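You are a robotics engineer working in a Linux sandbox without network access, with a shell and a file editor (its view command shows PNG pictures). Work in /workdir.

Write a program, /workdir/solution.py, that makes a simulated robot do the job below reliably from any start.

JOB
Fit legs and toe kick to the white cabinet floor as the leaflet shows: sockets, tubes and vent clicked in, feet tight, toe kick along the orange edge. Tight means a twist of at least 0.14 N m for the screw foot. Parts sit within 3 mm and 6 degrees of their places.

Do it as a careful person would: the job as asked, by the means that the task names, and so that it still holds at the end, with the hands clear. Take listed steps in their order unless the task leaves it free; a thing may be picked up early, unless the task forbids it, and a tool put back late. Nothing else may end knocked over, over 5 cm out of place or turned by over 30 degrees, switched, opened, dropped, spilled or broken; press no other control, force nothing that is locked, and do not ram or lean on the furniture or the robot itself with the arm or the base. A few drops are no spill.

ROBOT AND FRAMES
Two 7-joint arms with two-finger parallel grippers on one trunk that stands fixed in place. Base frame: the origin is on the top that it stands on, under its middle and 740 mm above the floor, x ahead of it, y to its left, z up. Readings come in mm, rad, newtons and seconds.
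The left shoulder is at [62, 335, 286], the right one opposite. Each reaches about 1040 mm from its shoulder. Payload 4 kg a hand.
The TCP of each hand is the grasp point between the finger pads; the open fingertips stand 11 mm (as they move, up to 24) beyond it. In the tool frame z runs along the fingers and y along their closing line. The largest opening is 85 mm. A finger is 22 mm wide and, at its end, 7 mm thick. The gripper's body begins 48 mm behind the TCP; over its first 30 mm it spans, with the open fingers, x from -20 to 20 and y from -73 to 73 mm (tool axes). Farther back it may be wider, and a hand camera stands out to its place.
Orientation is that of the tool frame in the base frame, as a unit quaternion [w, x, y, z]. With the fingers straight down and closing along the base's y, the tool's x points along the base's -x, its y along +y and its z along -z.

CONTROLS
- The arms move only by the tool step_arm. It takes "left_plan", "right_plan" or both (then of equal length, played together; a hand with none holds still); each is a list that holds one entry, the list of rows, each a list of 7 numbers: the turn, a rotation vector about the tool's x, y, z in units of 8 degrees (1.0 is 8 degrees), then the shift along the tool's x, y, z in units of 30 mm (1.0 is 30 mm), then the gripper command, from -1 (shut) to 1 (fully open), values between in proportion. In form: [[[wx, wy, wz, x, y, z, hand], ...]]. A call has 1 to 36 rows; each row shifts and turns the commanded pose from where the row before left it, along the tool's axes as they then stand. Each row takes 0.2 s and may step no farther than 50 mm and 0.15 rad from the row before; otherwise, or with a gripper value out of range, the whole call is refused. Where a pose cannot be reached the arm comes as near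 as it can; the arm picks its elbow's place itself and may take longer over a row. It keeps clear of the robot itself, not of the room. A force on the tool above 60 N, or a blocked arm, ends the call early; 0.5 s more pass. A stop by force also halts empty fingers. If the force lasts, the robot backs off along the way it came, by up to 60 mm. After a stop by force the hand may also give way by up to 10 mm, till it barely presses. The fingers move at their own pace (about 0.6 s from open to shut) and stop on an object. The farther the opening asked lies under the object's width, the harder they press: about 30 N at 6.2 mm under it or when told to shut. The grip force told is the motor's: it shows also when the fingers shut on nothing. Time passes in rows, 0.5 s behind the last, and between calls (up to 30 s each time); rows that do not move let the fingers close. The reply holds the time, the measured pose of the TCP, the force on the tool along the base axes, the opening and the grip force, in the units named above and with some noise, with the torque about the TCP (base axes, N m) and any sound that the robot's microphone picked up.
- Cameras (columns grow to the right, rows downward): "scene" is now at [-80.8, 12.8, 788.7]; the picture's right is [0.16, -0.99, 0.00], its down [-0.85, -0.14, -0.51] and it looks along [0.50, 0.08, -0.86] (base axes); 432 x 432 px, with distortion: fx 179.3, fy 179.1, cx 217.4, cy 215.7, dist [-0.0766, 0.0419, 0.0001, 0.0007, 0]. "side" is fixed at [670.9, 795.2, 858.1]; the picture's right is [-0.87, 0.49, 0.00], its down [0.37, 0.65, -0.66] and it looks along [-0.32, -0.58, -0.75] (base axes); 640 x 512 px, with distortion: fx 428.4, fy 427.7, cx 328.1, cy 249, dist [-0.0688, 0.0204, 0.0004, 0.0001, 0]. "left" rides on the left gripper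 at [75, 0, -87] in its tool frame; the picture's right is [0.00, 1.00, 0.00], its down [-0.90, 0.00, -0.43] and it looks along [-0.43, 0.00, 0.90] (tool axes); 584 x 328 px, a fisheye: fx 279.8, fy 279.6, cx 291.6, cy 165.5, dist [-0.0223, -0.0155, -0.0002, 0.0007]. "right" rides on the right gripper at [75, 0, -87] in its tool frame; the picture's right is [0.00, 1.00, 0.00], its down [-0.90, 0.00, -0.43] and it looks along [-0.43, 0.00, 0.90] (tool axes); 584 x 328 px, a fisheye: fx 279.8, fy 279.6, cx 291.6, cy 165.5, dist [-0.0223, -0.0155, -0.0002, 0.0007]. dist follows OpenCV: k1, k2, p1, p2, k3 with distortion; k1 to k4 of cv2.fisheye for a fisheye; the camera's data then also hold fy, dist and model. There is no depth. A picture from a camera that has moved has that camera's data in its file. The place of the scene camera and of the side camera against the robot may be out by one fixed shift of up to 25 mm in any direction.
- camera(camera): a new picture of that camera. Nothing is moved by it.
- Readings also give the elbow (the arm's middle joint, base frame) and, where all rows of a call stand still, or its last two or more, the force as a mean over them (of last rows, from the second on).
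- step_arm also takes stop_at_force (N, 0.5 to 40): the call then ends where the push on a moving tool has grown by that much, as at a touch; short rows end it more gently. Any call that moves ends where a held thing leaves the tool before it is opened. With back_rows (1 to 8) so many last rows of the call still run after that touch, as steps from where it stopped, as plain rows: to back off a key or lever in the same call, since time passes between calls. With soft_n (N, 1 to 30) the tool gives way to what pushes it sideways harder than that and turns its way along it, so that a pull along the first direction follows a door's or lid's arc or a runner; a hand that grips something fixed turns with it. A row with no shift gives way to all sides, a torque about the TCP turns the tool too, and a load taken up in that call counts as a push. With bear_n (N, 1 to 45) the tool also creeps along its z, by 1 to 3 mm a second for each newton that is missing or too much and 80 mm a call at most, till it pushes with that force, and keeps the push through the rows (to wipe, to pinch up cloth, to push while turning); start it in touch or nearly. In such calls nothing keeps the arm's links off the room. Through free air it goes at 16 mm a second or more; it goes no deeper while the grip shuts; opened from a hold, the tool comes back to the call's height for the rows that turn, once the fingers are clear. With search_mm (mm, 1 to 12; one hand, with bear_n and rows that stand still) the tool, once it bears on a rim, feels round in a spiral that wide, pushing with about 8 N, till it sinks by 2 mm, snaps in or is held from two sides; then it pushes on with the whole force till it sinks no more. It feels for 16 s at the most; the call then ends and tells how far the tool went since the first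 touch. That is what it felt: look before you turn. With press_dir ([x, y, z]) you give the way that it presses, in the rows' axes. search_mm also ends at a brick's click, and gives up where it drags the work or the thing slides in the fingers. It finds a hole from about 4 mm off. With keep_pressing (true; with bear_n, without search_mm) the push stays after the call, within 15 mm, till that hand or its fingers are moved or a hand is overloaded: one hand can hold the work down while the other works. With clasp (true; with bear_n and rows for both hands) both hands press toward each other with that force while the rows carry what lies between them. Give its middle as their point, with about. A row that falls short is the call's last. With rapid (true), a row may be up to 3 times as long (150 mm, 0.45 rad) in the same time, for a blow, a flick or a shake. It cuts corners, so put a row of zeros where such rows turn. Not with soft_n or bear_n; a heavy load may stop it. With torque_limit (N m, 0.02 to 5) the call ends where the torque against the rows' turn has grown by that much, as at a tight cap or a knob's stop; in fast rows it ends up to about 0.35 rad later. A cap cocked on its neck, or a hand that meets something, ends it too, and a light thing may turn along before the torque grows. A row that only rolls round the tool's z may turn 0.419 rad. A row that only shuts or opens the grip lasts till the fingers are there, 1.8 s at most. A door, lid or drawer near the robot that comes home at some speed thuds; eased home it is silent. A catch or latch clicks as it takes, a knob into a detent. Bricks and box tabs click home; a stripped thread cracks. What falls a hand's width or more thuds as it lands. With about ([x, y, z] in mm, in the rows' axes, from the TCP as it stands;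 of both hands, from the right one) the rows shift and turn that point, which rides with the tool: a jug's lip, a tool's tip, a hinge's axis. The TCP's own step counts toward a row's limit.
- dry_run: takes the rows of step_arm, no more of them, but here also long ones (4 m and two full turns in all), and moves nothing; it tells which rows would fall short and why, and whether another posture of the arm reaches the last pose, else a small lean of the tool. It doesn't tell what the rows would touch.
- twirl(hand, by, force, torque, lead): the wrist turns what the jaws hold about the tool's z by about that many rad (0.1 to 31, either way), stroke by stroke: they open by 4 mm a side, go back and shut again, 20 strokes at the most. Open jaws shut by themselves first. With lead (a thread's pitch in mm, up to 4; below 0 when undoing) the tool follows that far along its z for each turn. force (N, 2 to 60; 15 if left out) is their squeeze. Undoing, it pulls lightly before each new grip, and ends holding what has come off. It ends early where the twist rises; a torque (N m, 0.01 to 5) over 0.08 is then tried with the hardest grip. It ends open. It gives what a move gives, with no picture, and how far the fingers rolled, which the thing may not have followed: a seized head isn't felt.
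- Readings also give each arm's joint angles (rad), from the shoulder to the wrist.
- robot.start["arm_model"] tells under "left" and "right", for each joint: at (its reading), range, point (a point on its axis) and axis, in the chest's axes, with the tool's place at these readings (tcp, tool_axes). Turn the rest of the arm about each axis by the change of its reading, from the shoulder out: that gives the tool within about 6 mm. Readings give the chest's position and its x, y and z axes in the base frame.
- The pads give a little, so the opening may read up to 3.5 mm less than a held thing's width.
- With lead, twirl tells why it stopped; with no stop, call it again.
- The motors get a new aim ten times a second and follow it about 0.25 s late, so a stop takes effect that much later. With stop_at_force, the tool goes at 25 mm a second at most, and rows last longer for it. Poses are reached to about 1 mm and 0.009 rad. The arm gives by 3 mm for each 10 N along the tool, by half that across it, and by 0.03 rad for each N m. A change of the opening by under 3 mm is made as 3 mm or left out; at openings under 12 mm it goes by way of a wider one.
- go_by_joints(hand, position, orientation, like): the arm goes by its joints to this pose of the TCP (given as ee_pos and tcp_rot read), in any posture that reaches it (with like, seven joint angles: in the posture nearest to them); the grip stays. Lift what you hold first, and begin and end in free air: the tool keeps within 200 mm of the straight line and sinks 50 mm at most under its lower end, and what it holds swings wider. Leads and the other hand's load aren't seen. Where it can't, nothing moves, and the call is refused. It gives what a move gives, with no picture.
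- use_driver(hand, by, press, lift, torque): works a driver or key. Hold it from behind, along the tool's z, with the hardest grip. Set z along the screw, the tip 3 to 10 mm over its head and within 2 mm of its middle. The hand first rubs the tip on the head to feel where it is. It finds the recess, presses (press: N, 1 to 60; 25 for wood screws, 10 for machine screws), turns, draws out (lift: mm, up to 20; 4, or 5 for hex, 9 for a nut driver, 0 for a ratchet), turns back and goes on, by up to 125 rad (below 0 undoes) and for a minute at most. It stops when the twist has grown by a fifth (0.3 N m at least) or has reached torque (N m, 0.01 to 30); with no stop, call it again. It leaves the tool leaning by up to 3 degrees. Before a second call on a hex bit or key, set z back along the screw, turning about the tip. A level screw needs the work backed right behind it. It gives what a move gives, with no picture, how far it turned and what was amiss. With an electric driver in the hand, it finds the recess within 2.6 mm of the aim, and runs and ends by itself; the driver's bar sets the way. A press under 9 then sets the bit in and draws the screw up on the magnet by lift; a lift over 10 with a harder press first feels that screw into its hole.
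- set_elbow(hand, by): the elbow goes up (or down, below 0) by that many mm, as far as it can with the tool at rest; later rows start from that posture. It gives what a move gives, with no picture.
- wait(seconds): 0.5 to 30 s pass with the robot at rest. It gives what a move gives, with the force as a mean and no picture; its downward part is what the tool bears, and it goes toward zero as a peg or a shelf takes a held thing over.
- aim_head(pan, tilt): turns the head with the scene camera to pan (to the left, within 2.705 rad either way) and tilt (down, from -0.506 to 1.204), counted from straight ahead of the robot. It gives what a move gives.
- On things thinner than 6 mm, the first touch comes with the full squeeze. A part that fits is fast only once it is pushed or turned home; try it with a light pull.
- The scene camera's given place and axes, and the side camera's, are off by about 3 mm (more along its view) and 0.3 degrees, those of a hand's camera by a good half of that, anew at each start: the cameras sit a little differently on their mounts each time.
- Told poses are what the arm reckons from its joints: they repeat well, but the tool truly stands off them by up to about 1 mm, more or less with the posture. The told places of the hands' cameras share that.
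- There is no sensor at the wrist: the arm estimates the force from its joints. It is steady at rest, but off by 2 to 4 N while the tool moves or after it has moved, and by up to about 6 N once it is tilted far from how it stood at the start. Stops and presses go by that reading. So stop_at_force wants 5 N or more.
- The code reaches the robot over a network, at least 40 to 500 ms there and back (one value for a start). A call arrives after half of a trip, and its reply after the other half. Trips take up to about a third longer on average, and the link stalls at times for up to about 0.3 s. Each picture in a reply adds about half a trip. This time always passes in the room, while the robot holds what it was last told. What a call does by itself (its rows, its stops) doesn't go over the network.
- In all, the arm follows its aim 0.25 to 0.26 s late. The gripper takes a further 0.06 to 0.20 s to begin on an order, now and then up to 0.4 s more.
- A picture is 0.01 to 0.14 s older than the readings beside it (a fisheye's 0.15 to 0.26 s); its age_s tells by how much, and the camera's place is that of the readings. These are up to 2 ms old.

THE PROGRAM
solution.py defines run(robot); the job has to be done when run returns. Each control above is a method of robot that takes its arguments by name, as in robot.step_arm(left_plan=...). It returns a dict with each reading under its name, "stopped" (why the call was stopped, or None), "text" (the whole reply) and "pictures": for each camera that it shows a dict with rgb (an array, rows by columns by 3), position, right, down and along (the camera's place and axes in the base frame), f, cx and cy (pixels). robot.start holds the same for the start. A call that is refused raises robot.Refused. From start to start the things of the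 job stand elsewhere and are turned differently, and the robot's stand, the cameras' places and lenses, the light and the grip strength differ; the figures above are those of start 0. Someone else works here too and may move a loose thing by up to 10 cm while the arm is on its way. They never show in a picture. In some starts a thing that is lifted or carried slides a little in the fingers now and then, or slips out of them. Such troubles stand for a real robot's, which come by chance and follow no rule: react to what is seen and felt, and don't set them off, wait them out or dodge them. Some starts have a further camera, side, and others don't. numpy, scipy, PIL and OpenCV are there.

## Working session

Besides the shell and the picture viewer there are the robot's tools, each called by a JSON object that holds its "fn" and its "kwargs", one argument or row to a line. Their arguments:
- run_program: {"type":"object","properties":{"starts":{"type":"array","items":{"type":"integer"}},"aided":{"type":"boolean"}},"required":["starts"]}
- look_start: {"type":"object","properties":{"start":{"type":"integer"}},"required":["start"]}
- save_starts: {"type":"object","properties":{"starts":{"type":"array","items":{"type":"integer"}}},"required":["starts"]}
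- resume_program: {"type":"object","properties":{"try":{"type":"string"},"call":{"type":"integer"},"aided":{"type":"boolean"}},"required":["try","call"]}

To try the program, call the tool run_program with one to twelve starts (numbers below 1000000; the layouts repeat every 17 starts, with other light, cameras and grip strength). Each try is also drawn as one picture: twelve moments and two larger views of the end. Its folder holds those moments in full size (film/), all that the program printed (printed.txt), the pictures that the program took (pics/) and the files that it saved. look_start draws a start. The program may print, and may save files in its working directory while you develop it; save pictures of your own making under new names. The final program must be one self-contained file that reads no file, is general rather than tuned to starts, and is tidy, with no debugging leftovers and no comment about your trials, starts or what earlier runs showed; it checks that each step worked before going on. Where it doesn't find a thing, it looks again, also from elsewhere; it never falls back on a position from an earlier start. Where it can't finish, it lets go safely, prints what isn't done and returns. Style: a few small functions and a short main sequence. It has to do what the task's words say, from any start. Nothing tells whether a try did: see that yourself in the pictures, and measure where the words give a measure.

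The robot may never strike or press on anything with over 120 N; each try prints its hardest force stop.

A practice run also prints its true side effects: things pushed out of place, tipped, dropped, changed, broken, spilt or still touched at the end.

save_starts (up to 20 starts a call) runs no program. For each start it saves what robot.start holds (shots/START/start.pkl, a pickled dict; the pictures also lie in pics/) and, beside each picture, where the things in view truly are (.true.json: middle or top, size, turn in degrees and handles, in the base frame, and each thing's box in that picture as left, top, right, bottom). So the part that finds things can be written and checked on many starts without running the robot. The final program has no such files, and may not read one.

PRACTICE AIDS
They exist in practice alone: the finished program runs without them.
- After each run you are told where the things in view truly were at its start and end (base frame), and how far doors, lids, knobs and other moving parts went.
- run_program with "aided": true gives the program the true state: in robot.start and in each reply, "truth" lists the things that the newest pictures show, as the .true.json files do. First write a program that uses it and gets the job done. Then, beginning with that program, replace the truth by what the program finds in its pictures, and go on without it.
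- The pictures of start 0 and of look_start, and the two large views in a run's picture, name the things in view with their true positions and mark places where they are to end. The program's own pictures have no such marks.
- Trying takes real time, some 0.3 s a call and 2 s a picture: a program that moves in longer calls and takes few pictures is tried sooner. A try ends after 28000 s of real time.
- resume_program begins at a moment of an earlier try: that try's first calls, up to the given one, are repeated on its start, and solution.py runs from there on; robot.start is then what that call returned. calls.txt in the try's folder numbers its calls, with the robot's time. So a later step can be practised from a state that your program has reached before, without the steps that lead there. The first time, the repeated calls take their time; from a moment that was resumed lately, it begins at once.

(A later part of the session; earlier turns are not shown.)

```bash
cd /workdir; cat src/g_place.py
```

```text
# ---------------------------------------------------------------- the workplace

CAMERA = frame(75, 0, -87, pitch=-25.4)     # about where a hand's camera sits in the tool frame; it looks along z
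TABLE = (-100, -790), (760, 790)            # the corners of the stretch in which parts may lie
COUNTS = {BOARD: 1, SOCKET: 4, CLIP: 2, TUBE: 4, FOOT: 4, VENT: 1}
SURVEY = {"left": [(570, 170), (330, 170), (90, 170), (90, 510), (330, 510), (570, 510)],
          "right": [(90, -510), (330, -510), (570, -510), (570, -170), (330, -170), (90, -170)]}


class Workplace:
    """What is known of the table, and the moves that keep clear of all that is on it."""

    def __init__(self, controls):
        self.robot = Robot(controls)
        self.mounts = {}        # for each hand, its camera's pose in the tool frame
        self.panel = None
        self.loose = []
        self.doubted = []       # parts that were not there at a closer look, or could not be grasped
        self.fitted = []        # (kind, pose in the cabinet floor's frame)
        self.surveys = 0
        cells = Relief.cells()
        self.fixed = np.where((abs(cells[..., 1]) < 30) & (cells[..., 0] < 22), 900, 0).astype(np.float32)
        for arm in self.robot.arms.values():
            self.fixed[norm(cells - arm.points[0, :2], axis=-1) < 49] = arm.shoulder[2] + 55
        self.fixed = Relief(self.fixed, [Thing(Kind("mast", MAST[:2], []), np.eye(4))]).heights
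        self.clutter = np.full(Relief.SHAPE, 110, np.float32)      # heights to reckon with until the table is seen
        self.leaflet = np.where(cells[..., 0] > 470, 295, 0).astype(np.float32)
        self.barred = self.leaflet      # above zero where no part can lie
        self.parks = {hand: arm.reach(frame(*arm.shoulder[:2] * [3, 1.8], 340, pitch=180)[None])[0][0]
                      for hand, arm in self.robot.arms.items()}
        self.waypoints = {hand: self.robot.angles(hand) for hand in HANDS}      # the last that each arm has reached

    def fitted_things(self):
        return [Thing(kind, self.panel @ pose) for kind, pose in self.fitted]

    def relief(self, without=None, floor=0):
        things = [] if self.panel is None else [Thing(PANEL, self.panel), *self.fitted_things(), *self.loose]
        heights = np.max([self.fixed, self.clutter, self.leaflet], axis=0).clip(floor)
        return Relief(heights, [thing for thing in things if thing is not without])

    def arms(self, hands=HANDS):
        """Each arm, with the skeleton of the other one when that is parked."""
        arms = self.robot.arms
        return {hand: (arms[hand], arms[other(hand)].skeleton(self.parks[other(hand)])) for hand in hands}

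    def cloud(self, hand):
        """Points round the gripper, in the tool frame."""
        return gripper_points(round(self.robot.width(hand)), 6.0)

    def travel(self, hand, posture):
        """Take the hand to the posture along a free path; if it is hemmed in, by way of the last waypoint."""
        robot, last = self.robot, self.waypoints[hand]
        room = self.relief(floor=45), self.cloud(hand), robot.skeleton(other(hand))
        path = Paths(robot.arms[hand], robot.angles(hand), posture, *room).shortest()
        if not path and norm(robot.arms[hand].forward(last)[0][:3, 3] - robot.pose(hand)[:3, 3]) < 100:
            onward = Paths(robot.arms[hand], last, posture, *room).shortest()
            path = onward and [last, *onward]
        if not path:
            raise Trouble("no free way for the arm")
        for waypoint in path:
            stopped = robot.swing(hand, waypoint)
            if stopped:
                raise Trouble(f"the arm stopped on its way: {stopped}")
            self.waypoints[hand] = waypoint

    def raise_hands(self):
        for hand in HANDS:
            self.robot.nudge(hand, z=max(0, 350 - self.robot.pose(hand)[2, 3]), stride=40)

    def park(self, hand):
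        posture = np.r_[self.parks[hand][:6], np.clip(self.robot.angles(hand)[6], -2.8, 2.8)]
        arm = self.robot.arms[hand]
        if norm(arm.spine(posture) - arm.spine(self.robot.angles(hand)), axis=1).max() > 60:
            self.travel(hand, posture)

    def look(self, hand):
        robot = self.robot
        robot.call("wait", seconds=0.5)
        robot.call("camera", camera=hand)
        picture, tool = robot.reading["pictures"][hand], robot.pose(hand)
        mount = self.mounts.setdefault(hand, inv(tool) @ told_pose(picture))
        return View(picture, hand, tool @ mount, robot_clouds(robot), self.panel)

    def look_from(self, hand, tools, penalties=0.0):
        """A view from the nearest of these tool poses that the hand can take, or None."""
        robot, relief = self.robot, self.relief()
        arm = robot.arms[hand]
        postures, good = arm.reach(tools)
        good &= link_room(arm, postures, relief, robot.skeleton(other(hand))) > 0
        good &= relief.clearance(tools, self.cloud(hand)) > 15
        if not good.any():
            return None
        costs = abs(postures - robot.angles(hand)).max(1) + penalties
        self.travel(hand, postures[np.where(good, costs, np.inf).argmin()])
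        return self.look(hand)

    def look_down(self, hand, spot, tilt=8):
        """A view down from the spot, with the picture's long side along its y if possible.

        tilt: by about how many degrees the camera looks aside, away from the fingers.
        """
        yaws, leans, rises = lattice(np.arange(0, 360, 20), (0, 16), (0, 35, 70)).reshape(-1, 3).T
        tools = np.array([spot @ frame(0, 0, rise, yaw, 180 + tilt - lean) @ inv(CAMERA)
                          for yaw, lean, rise in zip(yaws, leans, rises)])
        return self.look_from(hand, tools, 2 * abs(np.sin(np.radians(yaws))) + leans / 16 + rises / 30)

    def look_over(self):
        """Views of the whole table, from other places than the last time."""
        views, (ahead, aside) = [], ((0, 0), (-40, 60), (30, -60))[self.surveys % 3]
        self.surveys += 1
        for hand in HANDS:
            self.park(other(hand))
            views += filter(None, [self.look_down(hand, frame(x + ahead, y + aside, 470)) for x, y in SURVEY[hand]])
        return views

    def get_bearings(self):
        """Find the cabinet floor and all else on the table; returns whether that has worked."""
        self.raise_hands()
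        views = self.look_over()
        found = Search(views, None, *TABLE).find(PANEL, 3)
        if not found or found[0][0] < 0.9:
            return False
        self.panel = orange_side_first(views, found[0][1].pose)
        self.take_stock(views)
        self.calibrate_cameras(views)
        return True

    def take_stock(self, views):
        """Note the loose parts that the views show, the leaflet and whatever else stands on the table."""
        for view in views:
            view.lay_panel(self.panel)
        bare, cells = bare_cells(views, self.panel), Relief.cells()
        table, leaflet = table_and_leaflet(bare | footprint(Thing(PANEL, self.panel), cells, 12))
        search = Search(views, self.panel, *TABLE)
        self.barred = (leaflet | ~table).astype(np.float32)
        barred = Relief(self.barred, []).height(search.cells) > 0
        wanted = {kind: count - [k for k, _ in self.fitted].count(kind) for kind, count in COUNTS.items()}
        found = [entry for kind, count in wanted.items() if count
                 for entry in search.find(kind, count + 3, barred, 0.25 if self.loose else None)]
        self.loose = []
        for merit, thing in self.ranked(found):
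            if merit > 0.7 and wanted[thing.kind] and self.has_room(thing):
                wanted[thing.kind] -= 1
                self.loose.append(thing)
        for thing in [Thing(PANEL, self.panel), *self.loose]:
            bare |= footprint(thing, cells, 10) & (thing.kind is not BOARD)     # the toe kick's stand stays
        height = 95 if wanted[BOARD] else 29     # a toe kick that was not found may be among the rest
        self.clutter = height * cv2.morphologyEx((~bare).astype(np.float32), cv2.MORPH_OPEN, disc(3))
        slope = np.minimum(10 + 1.85 * Relief.CELL * np.cumsum(leaflet, axis=0), 300) * leaflet
        self.leaflet = slope.astype(np.float32)

    def ranked(self, found, loss=0.15):
        """The finds as (merit, thing), best first, with a loss of merit for each time that the like was doubted."""
        found = [(merit - loss * sum(alike(thing, doubt) for doubt in self.doubted), thing) for merit, thing in found]
        return sorted(found, key=lambda entry: -entry[0])

    def has_room(self, thing):
        return not any(overlap(thing, known) for known in self.known())

    def calibrate_cameras(self, far_views):
        """Correct the mounts of both cameras by close views of the cabinet floor from opposite sides."""
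        views = []
        for hand in reversed(HANDS):
            self.park(other(hand))
            for heading in (0, 180):
                turns, rises = lattice((0, -20, 20), (0, 40, 80)).reshape(-1, 2).T
                tools = np.array([self.panel @ frame(0, 0, 130 + rise, heading + turn, 180)
                                  for turn, rise in zip(turns, rises)])
                views += filter(None, [self.look_from(hand, tools, abs(turns) / 20 + rises / 20)])
        views += best_views(far_views, Thing(PANEL, self.panel), 4)
        self.panel, corrections = calibrate(views, self.panel)
        self.mounts = {hand: mount @ corrections[hand] for hand, mount in self.mounts.items()}

    def assembly(self, kinds=tuple(COUNTS)):
        """The cabinet floor with the parts of these kinds that are fitted to it, as one thing."""
        solids = [solid.moved(pose) for kind, pose in self.fitted if kind in kinds for solid in kind.solids]
        return Thing(Kind("cabinet floor", PANEL.solids + solids, []), self.panel)

    def follow_panel(self, view):
        """Correct the cabinet floor's pose by this view; returns how far it has moved."""
        before = self.panel
        fits = [fit_resting([view], self.assembly(), spread) for spread in ((1.5, 1.5, 0.5), (8, 8, 3))]
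        pose, share = fits[fits[1][1] > fits[0][1] + 0.08]
        self.panel = pose if share > 0.28 else self.seek_panel(view.hand)
        return norm(apply(self.panel, PANEL_FACE) - apply(before, PANEL_FACE), axis=1).max()

    def seek_panel(self, hand):
        """Look for the cabinet floor from high above, after it has been moved."""
        view = self.look_down(hand, shifted(self.panel, z=470))
        if view is None:
            raise Trouble("the cabinet floor is not where it was")
        assembly, shifts = self.assembly().kind, lattice(*2 * [np.arange(-100, 101, 25)], [0]).reshape(-1, 3)
        fits = [fit_resting([view], Thing(assembly, shifted(self.panel, *shift)), (10, 10, 6)) for shift in shifts]
        return max(fits, key=lambda entry: entry[1])[0]

    def known(self, without=None):
        return [thing for thing in self.loose + self.fitted_things() if thing is not without]

    def look_round(self, thing):
        """Close views of the thing from up to three sides, by the nearer hand."""
        hand = min(HANDS, key=lambda hand: norm(self.robot.arms[hand].shoulder - thing.middle))
        self.park(other(hand))
        self.robot.grip(hand, 85)
        turns, leans, rises = lattice((0, -25, 25, -50, 50), (-10, 10, -30), (0, 40, 80)).reshape(-1, 3).T
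        penalties = abs(turns) / 25 + abs(leans + 10) / 20 + rises / 20
        top, views = frame(*thing.middle[:2], thing.points[:, 2].max()), []
        self.loose.append(thing)
        for side in (0, 120, 240):
            tools = np.array([top @ frame(yaw=side + turn, pitch=180 + lean) @ frame(z=-85 - rise)
                              for turn, lean, rise in zip(turns, leans, rises)])
            with suppress(Trouble):
                views += filter(None, [self.look_from(hand, tools, penalties)])
        self.loose.remove(thing)
        return views

    def find_near(self, views, kind, place, reach, count):
        """Likely places of a part that is not known yet within reach of the place, as (merit, thing), best first."""
        corners = place[:2] + (reach + kind.radius + 15) * np.array([[-1], [1]])
        search = Search(views, self.panel, *np.clip(corners, *TABLE))
        barred = (Relief(self.barred, []).height(search.cells) > 0) | (norm(search.cells - place[:2], axis=-1) > reach)
        for thing in self.known() if reach > 100 else ():
            barred |= footprint(thing, search.cells, 6)
        return self.ranked(search.find(kind, count, barred, 0.1))

    def inspect(self, guesses):
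        """Look closely at the place of the first guess and note the part that lies there; returns whether one does."""
        views, first = self.look_round(guesses[0]), guesses[0]
        if views:
            for view in views:
                view.scene = self.known()
            guesses = guesses + [thing for _, thing in self.find_near(views, first.kind, first.middle, 35, 1)]
            for merit, thing in self.ranked(likely_poses(views, guesses), 0.04):
                if merit > 0.3 and not any(alike(thing, known) for known in self.known()):
                    self.loose.append(thing)
                    return True
        self.doubted.append(first)
        return False

    def pick_out(self, views, kind, place, reach):
        """Inspect the likeliest places for a part that the views show; returns whether one is found."""
        guesses = [thing for merit, thing in self.find_near(views, kind, place, reach, 4) if merit > 0.3]
        for _ in range(3):
            near = [guess for guess in guesses if norm(guess.middle - guesses[0].middle) < 40]
            guesses = [guess for guess in guesses if guess not in near]
            if near and self.inspect(near[:2]):
                return True
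        return False

    def seek(self, hand, kind, place):
        """Look for a part that has gone from the place: first round about it, then everywhere."""
        views = list(filter(None, [self.look_down(hand, frame(*place[:2] + (0, side), 340)) for side in (-60, 60)]))
        if not (views and self.pick_out(views, kind, place, 200)):
            self.seek_everywhere(kind)

    def seek_everywhere(self, kind):
        views = self.look_over()
        self.take_stock(views)
        if sum(thing.kind is kind for thing in self.known()) < COUNTS[kind]:
            self.pick_out(views, kind, np.mean(TABLE, axis=0), 900)

    def missing(self, view):
        """The loose parts near the camera in whose place the view shows bare ground."""
        def gone(thing):
            classes = sample(view.classes, view.project(thing.points)[None])[0].mean(0)
            return norm(thing.middle - view.eye) < 330 and classes[3] > 0.6 and classes[0] > 0.7 * classes[3]
        return list(filter(gone, self.loose))
```

```bash
cd /workdir; cat src/h_job.py
```

```text
# ---------------------------------------------------------------- the job

Grasp = namedtuple("Grasp", "cost thing hand hold width posture may_fit turn_seen drag", defaults=[False, False, None])
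SEATS = {SOCKET: 7.0, CLIP: 18.0, TUBE: 24.5, FOOT: 71.3, BOARD: 21.7, VENT: 71.7}     # the height of each when fitted
DEPTHS = {SOCKET: 11.0, CLIP: 8.5, TUBE: 19.5, FOOT: 28.2, BOARD: 24.3, VENT: 38.0}    # how deep it then sits
PLAY = {BOARD: (1, 1.5, 0.5), VENT: (2, 3, 0.7)}     # how far these may sit off their holds: along, deep and turned
PITCH, THREAD, TIGHT = 3.0, 18.5, 0.22      # a foot's lead in mm, its turn to the stop in rad, and the twist in N m


class Fitter(Workplace):
    """Carries the parts to their places, setting them down in between where one grasp will not do."""

    def __init__(self, controls):
        super().__init__(controls)
        self.grasp = None       # by which a part is held
        self.hand = HANDS[0]    # the one at work
        self.aim = np.eye(4)    # the tool pose last gone for
        self.handle = None      # the tool pose at which the part fitted last was let go, and the arm's posture over it
        self.shunned = []       # tool poses that have brought trouble
        self.slides = 0         # how often the toe kick has been slid toward the middle

    def cloud(self, hand):
        """Points round the gripper and on what it holds, in the tool frame."""
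        if self.grasp is None or hand != self.hand:
            return super().cloud(hand)
        return np.vstack([super().cloud(hand), apply(inv(self.grasp.hold), self.grasp.thing.kind.points[::3])])

    def look(self, hand):
        view = super().look(hand)
        if self.grasp and hand == self.hand:
            view.hide(apply(self.held_pose(), self.grasp.thing.kind.points))
        return view

    def free_places(self, kind):
        if kind is CLIP:
            places = [frame(x, y, SEATS[kind], 180) for x, y in LEGS if x < 0]
        elif kind is BOARD:
            places = [frame(BOARD_LINE - 0.7, 0, SEATS[kind])]      # the clips' mouths flare outward
        elif kind is VENT:
            places = [frame(*dict(self.fitted).get(BOARD, np.eye(4))[:2, 3], SEATS[kind])]
        else:
            places = [frame(x, y, SEATS[kind]) for x, y in LEGS]
        return [place for place in places
                if not any(k is kind and norm((pose - place)[:2, 3]) < 100 for k, pose in self.fitted)]

    def stopovers(self, kind, relief):
        """Resting poses on free ground, if possible within reach of both arms, and what speaks against each."""
        cells, spots = Relief.cells(), []
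        near, far = np.sort([norm(cells - arm.shoulder[:2], axis=-1) for arm in self.robot.arms.values()], axis=0)
        room = Relief.CELL * cv2.distanceTransform((relief.heights == 0).astype(np.uint8), cv2.DIST_L2, 5) - kind.radius
        merits = np.where((room > 20) & (near > 260), room - 2 * (far - 680).clip(0), -np.inf)
        if relief.height(self.panel[:2, 3] + (kind.radius + 10) * np.array(SIGNS + [(0, 0)])).max() < PANEL_TOP + 1:
            spots.append((*self.panel[:2, 3], PANEL_TOP))
        while len(spots) < 3 and np.isfinite(merits.max()):
            spot = cells[np.unravel_index(merits.argmax(), merits.shape)]
            spots.append((*spot, 0))
            merits[norm(cells - spot, axis=-1) < 150] = -np.inf
        rests = [(rest, rarity) for rest, (_, _, rarity) in zip(kind.rests, kind.leans) if rarity != SHAKY]
        ways = [(frame(*spot, yaw) @ rest, 0.8 * rarity)
                for spot, (rest, rarity) in product(spots, rests) for yaw in kind.yaws(rest, 45)]
        return [pose for pose, _ in ways], np.array([cost for _, cost in ways])

    def outlook(self, kind, relief, with_stopovers):
        """Poses to take the part to, the cost that is left from each, and that left from each grasp of each hand."""
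        places = [self.panel @ place for place in self.free_places(kind)]
        stops, drawbacks = self.stopovers(kind, relief) if with_stopovers else ([], np.zeros(0))
        holds, widths, grasp_costs = kind.grasps
        costs = {hand: found.costs.min(2) for hand, found in options(kind, places + stops, relief, self.arms()).items()}
        for table in costs.values():
            table[:len(places), ~may_fit_with(kind, holds, widths)] = np.inf
        left = np.r_[np.zeros(len(places)), np.full(len(stops), np.inf)]
        for _ in range(4):
            onward = {hand: grasp_costs + (table + left[:, None]).min(0) for hand, table in costs.items()}
            again = np.min([(costs[hand] + onward[hand]).min(1) for hand in HANDS], axis=0)
            left[len(places):] = 1.8 + drawbacks + again[len(places):]
        return places + stops, left, onward

    def efforts(self, found, hand):
        """The costs of these options, with the way to them and the trouble that they have brought."""
        costs = found.costs + 0.08 * abs(found.postures - self.robot.angles(hand)).max(-1) + 0.4 * (hand != self.hand)
        for tool in self.shunned:
            costs += 1.5 * (abs((found.tools - tool)[..., :3, :] / [0.3, 0.3, 0.3, 10]).max((-1, -2)) < 1)
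        return costs

    def go_over(self, tool, posture):
        self.aim = tool
        self.travel(self.hand, posture)
        return self.look(self.hand)

    def best_grasp(self, thing, with_stopovers):
        relief, kind = self.relief(thing), thing.kind
        onward, grasps = self.outlook(kind, relief, with_stopovers)[2], []
        holds, widths, _ = kind.grasps
        for hand, found in options(kind, [thing.pose], relief, self.arms()).items():
            costs = self.efforts(found, hand)[0] + onward[hand][:, None]
            i, spin = np.unravel_index(costs.argmin(), costs.shape)
            grasps.append(Grasp(costs[i, spin], thing, hand, inv(thing.pose) @ found.tools[0, i, spin], widths[i],
                                found.postures[0, i, spin], may_fit_with(kind, holds, widths)[i]))
        return min(grasps, key=lambda grasp: grasp.cost)

    def shifts_to_grasp(self, thing, relief):
        """Free ways along the ground to where the part can be grasped, best first, each with the cost that is left."""
        kind, shifts = thing.kind, lattice(*2 * [np.arange(-150.0, 151, 10)]).reshape(-1, 2)
        core = kind.middle + (kind.points[::5] - kind.middle) * (1 - 6 / np.ptp(kind.points, axis=0))
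        for share in np.linspace(0.1, 1, 10):
            shifts = shifts[relief.clearance(np.array([shifted(thing.pose, *share * way) for way in shifts]), core) > 0]
        shifts = np.vstack([(0, 0), shifts[::len(shifts) // 80 + 1]])
        onward, poses = self.outlook(kind, relief, True)[2], [shifted(thing.pose, *way) for way in shifts]
        costs = norm(shifts, axis=1) / 100 + np.min([(found.costs.min(2) + onward[hand]).min(1) for hand, found
                                                     in options(kind, poses, relief, self.arms()).items()], axis=0)
        return [(shifts[i], costs[i]) for i in np.argsort(costs) if costs[i] < np.inf]

    def drags(self, thing):
        """Ways to slide a part that cannot be grasped where it lies, with the fingertips on its top."""
        relief, top = self.relief(thing), thing.points[:, 2].max()
        tools = np.array([frame(*thing.middle[:2], top, yaw, 180 + lean) @ frame(z=-tip_reach(0))
                          for yaw, lean in product(range(0, 360, 15), (0, -20, 20))])
        shifts = self.shifts_to_grasp(thing, relief)[:6]
        for (shift, left), (hand, (arm, neighbour)) in product(shifts, self.arms().items()):
            costs = left
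            for share in np.linspace(1, 0, 6):
                postures, strain = postures_for(arm, shifted(tools, *share * shift), relief, neighbour)
                costs = costs + (strain + tool_costs(shifted(tools, *share * shift), np.zeros(len(tools)), relief)) / 6
            i = costs.argmin()
            if costs[i] < np.inf:
                yield Grasp(costs[i], thing, hand, inv(thing.pose) @ tools[i], 0, postures[i], drag=shift)

    def choose(self, kind):
        """The best grasp on any loose part of this kind."""
        things = [thing for thing in self.loose if thing.kind is kind]
        if not things:
            raise Defeat(f"no {kind.name} is to be found")
        for with_stopovers in (False, True):
            best = min((self.best_grasp(thing, with_stopovers) for thing in things), key=lambda grasp: grasp.cost)
            if best.cost < (np.inf if with_stopovers else 3.0):
                return best
        drags = [drag for thing in things if kind is not BOARD and thing.drags < 3 for drag in self.drags(thing)]
        if drags:
            return min(drags, key=lambda drag: drag.cost)
        self.doubted += things
        self.loose = [thing for thing in self.loose if thing not in things]
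        raise Trouble(f"no way to grasp a {kind.name}")

    def approach(self, kind):
        """Go over a loose part and look again. Returns the grasp, or None if the look calls for another plan."""
        for _ in range(3):
            if not any(thing.kind is kind for thing in self.loose):
                self.seek_everywhere(kind)
        grasp = self.choose(kind)
        thing, self.hand = grasp.thing, grasp.hand
        self.park(other(self.hand))
        self.robot.grip(self.hand, opening_for(grasp.width))
        planned = thing.pose
        if not self.confirm(self.go_over(planned @ grasp.hold, grasp.posture), thing):
            return None
        change = inv(planned) @ thing.pose
        cost = tool_costs((thing.pose @ grasp.hold)[None], np.array([grasp.width]), self.relief(thing), -1)[0]
        return grasp if norm(change[:3, 3]) < 10 and norm(turn_of(change)) < 0.2 and cost < np.inf else None

    def confirm(self, view, thing):
        """Correct the thing's pose by this close view. If it or a part near it has gone, seek that and return False."""
        self.clutter[bare_cells([view], self.panel)] = 0
        view.scene = self.known(thing)
        pose, share = fit_resting([view], thing, (1.5, 1.5, 3) if thing.sure else (3, 3, 5))
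        lost = self.missing(view)
        if share > (0.25 if thing.sure or thing.kind is BOARD else 0.5):
            thing.pose, lost = pose, [part for part in lost if part is not thing or share < 0.5]
        elif thing.sure < 2:
            lost.insert(0, thing)
        for part in lost[:1]:
            self.loose.remove(part)
            self.doubted.append(part)
            self.seek(view.hand, part.kind, part.middle)
        return not lost

    def drag(self, grasp):
        thing = grasp.thing
        thing.sure, thing.drags = 0, thing.drags + 1
        if self.robot.reach(self.hand, shifted(thing.pose @ grasp.hold, z=-8), 3, 6):
            self.robot.press(self.hand, 7, grasp.drag)
            thing.pose = shifted(thing.pose, *grasp.drag)
        self.let_go(grasp.width)

    def pick(self, kind):
        """Take a loose part and lift it."""
        grasp = self.approach(kind)
        if grasp is None or grasp.drag is not None:
            return grasp and self.drag(grasp)
        robot, hand, tool = self.robot, self.hand, grasp.thing.pose @ grasp.hold
        robot.reach(hand, tool, 5, 12)
        miss = inv(tool) @ robot.pose(hand)
        if norm(miss[:3, 3]) < 3:
            robot.grip(hand, 0)
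        if abs(robot.width(hand) - grasp.width) > 4:
            grasp.thing.sure = 0
            self.let_go(grasp.width)
            raise Trouble(f"the fingers did not get hold of the {kind.name}")
        self.loose.remove(grasp.thing)
        miss = inv(tool) @ robot.pose(hand)     # the pads centre and square the part along their closing line
        hold = grasp.hold @ frame(miss[0, 3], 0, miss[2, 3], pitch=np.degrees(turn_of(miss)[1]))
        self.grasp = grasp._replace(hold=hold)
        robot.move(hand, hover_over(robot.pose(hand)), 6)
        self.check_held()
        self.check_hold(self.look(hand), lifted=True)

    def check_held(self):
        if self.robot.width(self.hand) < self.grasp.width - 6:
            raise Trouble(f"the {self.grasp.thing.kind.name} has slipped out")

    def check_hold(self, view, lifted=False):
        """Correct the hold by this view of the part. Returns False if it is not the hold that was reckoned with."""
        grasp, kind, view = self.grasp, self.grasp.thing.kind, view.close_up()
        if lifted or kind in (FOOT, BOARD, VENT):     # of the others, the parts behind them blur the outline
            (snug, share), (slid, slid_share) = (
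                fit_held(view, kind, self.robot.pose(self.hand), grasp.hold, (0.5, *play, 2 if kind is CLIP else 0.01))
                for play in (PLAY.get(kind, (0.2, 0.2, 0.2)), (3, 5, 6)))
            has_slid = slid_share > share + (0.15 if kind is BOARD else 0.32)
            if has_slid or kind is VENT and grasp.may_fit and share < 0.35:
                self.grasp = grasp._replace(hold=slid, may_fit=kind is BOARD)
                return False
            if lifted or kind in PLAY:
                self.grasp = grasp._replace(hold=snug)
        if kind in (SOCKET, TUBE) and grasp.may_fit and unseen(view, Thing(kind, self.held_pose()))[0] > 0.13:
            self.grasp = self.grasp._replace(may_fit=False)
            return False
        if kind is VENT:
            return self.weigh_vent(chamfer_evidence(view, self.held_pose()))
        return kind is not SOCKET or not grasp.may_fit or self.follow_pegs(view)

    def weigh_vent(self, evidence):
        """Add to what speaks for the held vent being the way up that its hold has it; returns whether it still is."""
        grasp, belief = self.grasp, min(self.grasp.thing.belief + evidence, 3)
        grasp.thing.belief = abs(belief)
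        if belief < 0:
            hold = frame(z=38, roll=180) @ grasp.hold
            self.grasp = grasp._replace(hold=hold, may_fit=may_fit_with(VENT, hold[None], np.array([grasp.width]))[0])
        return belief >= 0

    def follow_pegs(self, view):
        """Correct the held socket's turn by the view, going halfway if it is near to the known one; returns that."""
        turn = peg_turn(view, self.robot.pose(self.hand), self.grasp.hold)
        near = abs(turn) < 6 and self.grasp.turn_seen
        self.grasp = self.grasp._replace(hold=frame(yaw=-turn / (1 + near)) @ self.grasp.hold, turn_seen=True)
        return near

    def destination(self):
        """Where to take the held part: its pose there, the arm's posture over it, and whether that is its place."""
        grasp, relief = self.grasp, self.relief()
        kind, count = grasp.thing.kind, len(self.free_places(grasp.thing.kind))
        for with_stopovers in (False, True)[not grasp.may_fit:]:
            poses, left, _ = self.outlook(kind, relief, with_stopovers)
            found = options(kind, poses, relief, self.arms([self.hand]), grasp)[self.hand]
            costs = self.efforts(found, self.hand)[:, 0] + left[:, None]
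            costs[:count] += 0 if grasp.may_fit else np.inf
            if kind is SOCKET:
                costs[:count, np.arange(24) % 6 > 0] = np.inf
            i, spin = np.unravel_index(costs.argmin(), costs.shape)
            if np.isfinite(costs[i, spin]):
                return found.tools[i, 0, spin] @ inv(grasp.hold), found.postures[i, 0, spin], i < count
        raise Trouble(f"no place to take the {kind.name} to")

    def put(self):
        """Take the held part to its place and fit it, or set it down for a better grasp."""
        robot, hand, kind = self.robot, self.hand, self.grasp.thing.kind
        pose, posture, final = self.destination()
        view = self.go_over(pose @ self.grasp.hold, posture)
        self.check_held()
        if not self.check_hold(view):
            return
        if not final:
            if not robot.reach(hand, shifted(pose @ self.grasp.hold, z=15), 5, 8):
                robot.reach(hand, shifted(pose @ self.grasp.hold, z=-1), 2, 6)
            self.check_held()
            self.grasp.thing.pose, self.grasp.thing.sure = pose, 1
            self.loose.append(self.grasp.thing)
            return self.let_go(self.grasp.width)
        place = inv(self.panel) @ pose
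        if self.follow_panel(view) > 10:
            return
        self.grasp = self.grasp._replace(may_fit=kind is BOARD)     # after a failure a small part is taken anew
        seat = {SOCKET: self.snap_in, CLIP: self.slip_on, TUBE: self.snap_in, FOOT: self.screw_in,
                BOARD: self.slip_on, VENT: self.thread_in}[kind]
        seat(self.panel @ place, DEPTHS[kind])
        self.fitted.append((kind, min(self.free_places(kind), key=lambda free: norm((free - place)[:2, 3]))))
        self.handle = robot.pose(hand), posture
        self.let_go(self.grasp.width)
        if kind is CLIP:
            self.check_clip()

    def check_clip(self):
        """Look at the clip fitted last; if it is askew, it counts as a loose part again."""
        view, place = self.look(self.hand), self.fitted_things()[-1].pose
        fits = [fit_resting([view], Thing(CLIP, place @ frame(yaw=yaw)), (1.5, 1.5, 4)) for yaw in (0, -7, 7, -14, 14)]
        pose, share = max(fits, key=lambda entry: entry[1])
        if share > 0.33 and norm(turn_of(inv(place) @ pose)) > np.radians(3.5):
            self.fitted.pop()
            self.loose.append(Thing(CLIP, pose, sure=1))

    def held_pose(self):
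        return self.robot.pose(self.hand) @ inv(self.grasp.hold)

    def gap(self, pose):
        """How far the held part is above this pose."""
        return self.held_pose()[2, 3] - pose[2, 3]

    def lower_into(self, pose, depth):
        """Lower the held part into its seat, feeling round about if it lands on the rim."""
        robot, hand = self.robot, self.hand
        goal = pose @ self.grasp.hold
        if self.gap(pose) < depth or not robot.reach(hand, shifted(goal, z=depth + 3), 5, 9):
            robot.reach(hand, shifted(goal, z=-2), 2, 9)
        for least, options in ((3, {}), (0.7 * depth, {"search_mm": 3})):
            self.check_held()
            if self.gap(pose) > least:
                robot.press(hand, 12, **options)

    def snap_in(self, pose, depth):
        """Push the held part home till it clicks; between two attempts it may settle in the opened fingers."""
        robot, hand, clicks = self.robot, self.hand, self.robot.clicks
        self.lower_into(pose, depth)
        for force in (22, 32, 0, 22, 36):
            if robot.clicks > clicks:
                return
            if force:
                robot.press(hand, force)
            elif self.gap(pose) < 0.65 * depth:
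                robot.grip(hand, self.grasp.width + 6)
                robot.grip(hand, 0)
                self.check_held()
            else:
                break
        if robot.clicks == clicks:
            if self.grasp.thing.kind is VENT and self.gap(pose) < 3:
                self.weigh_vent(-6)
            raise Trouble(f"the {self.grasp.thing.kind.name} did not click")

    def thread_in(self, pose, depth):
        """Dip a corner of the held vent into the notch, slide it to the notch's side, level it and push it home."""
        robot, hand, from_corner = self.robot, self.hand, frame(y=54.5) @ self.grasp.hold

        def enter(corners, before, after):
            """The first of these places for the corner at which the vent goes from before to after unhindered."""
            for corner in corners:
                robot.reach(hand, corner @ before @ from_corner, 4, 9)
                goal = corner @ after @ from_corner
                if not robot.reach(hand, goal, 0.6, 6) and (robot.pose(hand) - goal)[2, 3] < 1.5:
                    return corner
            raise Trouble("the vent does not find its notch")

        dip = enter([pose @ frame(x, -51.5, depth - 6) for x in (0, 1.8, -1.8)], frame(z=9, roll=5), frame(roll=5))
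        side = enter([dip @ frame(y=-5, yaw=yaw) for yaw in (0, 1, -1)], frame(roll=5), frame(y=-1))
        self.snap_in(side @ frame(0, 56.5, 6 - depth), depth)

    def slip_on(self, pose, depth):
        """Lower the held part to the bottom of a seat that it only rests in."""
        self.lower_into(pose, depth)
        if self.gap(pose) > min(0.6 * depth, 7):
            raise Trouble(f"the {self.grasp.thing.kind.name} does not go all the way down")

    def screw_in(self, pose, depth):
        """Put the held foot into its tube and turn it till it is tight."""
        self.lower_into(pose, depth)
        if self.gap(pose) > 0.7 * depth:
            raise Trouble("the foot does not go into its tube")
        rolled = 0
        for _ in range(4):
            stopped = self.robot.call("twirl", hand=self.hand, by=24, force=20, torque=TIGHT, lead=PITCH)
            rolled += self.robot.reading["fingers rolled"]
            if stopped and "rose" in stopped and rolled > 0.75 * THREAD:
                return
        self.let_go(self.grasp.width)
        raise Defeat("a foot does not get tight")

    def measure_board(self):
        """Look at the fitted toe kick from above and note where it is; returns its x and y from its place."""
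        self.park(other(self.hand))
        view = self.look_down(self.hand, self.panel @ frame(BOARD_LINE, 0, 340), tilt=-8)
        if view is None:
            raise Trouble("the toe kick cannot be looked at")
        self.follow_panel(view)
        view.scene = [thing for thing in self.fitted_things() if thing.kind in (CLIP, BOARD)]   # these have play
        self.panel = fit_resting([view], self.assembly((SOCKET, TUBE, FOOT)), (1, 1, 0.3))[0]
        view.scene, board = [], dict(self.fitted)[BOARD]
        shift = fit([view], BOARD, lambda _, values: self.panel @ shifted(board, *values), (2, 10))[0]
        self.shift_board(*shift)
        return board[:2, 3] + shift - (BOARD_LINE, 0)

    def shift_board(self, x, y):
        self.fitted = [(kind, shifted(pose, x, y) if kind in (BOARD, VENT) else pose) for kind, pose in self.fitted]

    def centre_board(self):
        """Return whether the toe kick is at its place; if not, slide it there by the last hold on it or the vent."""
        robot, hand, (tool, posture) = self.robot, self.hand, self.handle
        offset = self.measure_board()
        if norm(offset) < min(1.4 + 0.2 * self.slides, 2.5):
            return True
        self.slides += 1
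        self.travel(hand, posture)
        if not robot.reach(hand, tool, 5, 10):
            robot.grip(hand, 0)
            robot.nudge(hand, *self.panel[:2, :2] @ -offset, stride=1, stop_at_force=12)
            self.handle = robot.pose(hand), posture
            self.shift_board(*-offset)
        self.let_go(12)
        return False

    def let_go(self, width):
        robot, hand = self.robot, self.hand
        robot.grip(hand, opening_for(width))
        self.grasp = None
        robot.move(hand, hover_over(robot.pose(hand)), 10)
        room = self.relief().clearance(robot.pose(hand)[None], gripper_points(0))[0]
        if room < 10:       # a tall part is still between the fingers
            robot.move(hand, hover_over(robot.pose(hand), min(20 - room, HOVER)), 10)

    def recover(self):
        """After a trouble: get the hand into free air, and look for the part if it has been dropped."""
        robot, hand = self.robot, self.hand
        room = self.relief().clearance(robot.pose(hand)[None], self.cloud(hand))[0]
        if room < 30:
            robot.nudge(hand, z=min(40 - room, 90), stride=5)
        if self.grasp and robot.width(hand) < self.grasp.width - 6:
            thing, place, self.grasp = self.grasp.thing, self.held_pose()[:3, 3], None
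            seats = [self.panel @ seat for seat in self.free_places(thing.kind)]
            seated = [Thing(thing.kind, shifted(seat, z=share * DEPTHS[thing.kind]), belief=thing.belief)
                      for seat in seats if norm(seat[:2, 3] - place[:2]) < 25 for share in (1, 0.6, 0.2)]
            if not (seated and self.inspect(seated)):
                self.seek(hand, thing.kind, place)
        if not self.free_places(BOARD):
            self.measure_board()

    def advance(self, kind):
        """Take the next step with a part of this kind; returns whether all of the kind are fitted."""
        if self.grasp:
            self.put()
        elif self.free_places(kind):
            self.pick(kind)
        return not self.free_places(kind)

    def persist(self, step, tries, failure):
        """Repeat the step till it tells that it is done, recovering from the troubles that it meets."""
        for _ in range(tries):
            try:
                if step():
                    return
            except MISHAPS as trouble:
                print(f"Trying again: {trouble}.")
                self.shunned.append(self.aim)
                with suppress(*MISHAPS):
                    self.recover()
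        raise Defeat(failure)

    def withdraw(self):
        """Set down what is still held, and take both hands away."""
        if self.grasp:
            self.grasp = self.grasp._replace(may_fit=False)
            with suppress(*MISHAPS):
                self.put()
        if self.grasp:
            with suppress(Trouble):
                self.robot.nudge(self.hand, z=-self.robot.pose(self.hand)[2, 3], stride=5, stop_at_force=6)
                self.let_go(self.grasp.width)
        for hand in HANDS:
            with suppress(Trouble):
                self.park(hand)


def run(robot):
    fitter = Fitter(robot)
    try:
        fitter.persist(fitter.get_bearings, 3, "the cabinet floor was not found")
        for kind in (SOCKET, CLIP, TUBE, FOOT, BOARD, VENT):
            fitter.persist(partial(fitter.advance, kind), 24 + 6 * COUNTS[kind], f"a {kind.name} could not be fitted")
            if kind in (BOARD, VENT):
                fitter.persist(fitter.centre_board, 8, "the toe kick does not stay in the middle")
        print("All parts are fitted.")
    except Defeat as defeat:
        left = [f"{kind.name} x{len(fitter.free_places(kind))}" for kind in COUNTS if fitter.free_places(kind)]
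        print(f"Not finished: {defeat}. Not fitted: {', '.join(left) or 'nothing'}.")
    finally:
        fitter.withdraw()
```

```bash
cd /workdir; cat lg.sh; ls runs/036_start309; wc -l runs/036_start309/printed.txt; grep -n -i "vent\|trying\|inspect" runs/036_start309/printed.txt | cut -c1-200 | tail -120
```

```text
#!/bin/bash
# lg.sh run from to : compact log
awk -v a=$2 -v b=$3 '{ if ($1 ~ /^[0-9]+$/) n=$1; if (n>=a && n<=b) print }' /workdir/runs/$1*/log.txt | grep -v " cam \| state " | cut -c1-${4:-200}
calls.txt
cams.pk
film
film.png
log.txt
pics
printed.txt
solution.py
state_105.pk
state_119.pk
state_1207.pk
state_1262.pk
state_128.pk
state_131.pk
state_1342.pk
state_1369.pk
state_1394.pk
state_1398.pk
state_142.pk
state_1452.pk
state_151.pk
state_1529.pk
state_1592.pk
state_163.pk
state_172.pk
state_184.pk
state_196.pk
state_206.pk
state_216.pk
state_228.pk
state_239.pk
state_250.pk
state_262.pk
state_273.pk
state_284.pk
state_297.pk
state_306.pk
state_318.pk
state_328.pk
state_341.pk
state_351.pk
state_363.pk
state_374.pk
state_387.pk
state_396.pk
state_421.pk
state_433.pk
state_442.pk
state_476.pk
state_486.pk
state_495.pk
state_504.pk
state_517.pk
state_521.pk
state_533.pk
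state_545.pk
state_55.pk
state_64.pk
state_657.pk
state_660.pk
state_721.pk
state_75.pk
state_775.pk
state_837.pk
state_84.pk
state_840.pk
state_908.pk
state_922.pk
state_943.pk
state_946.pk
state_95.pk
state_999.pk
0 runs/036_start309/printed.txt
```

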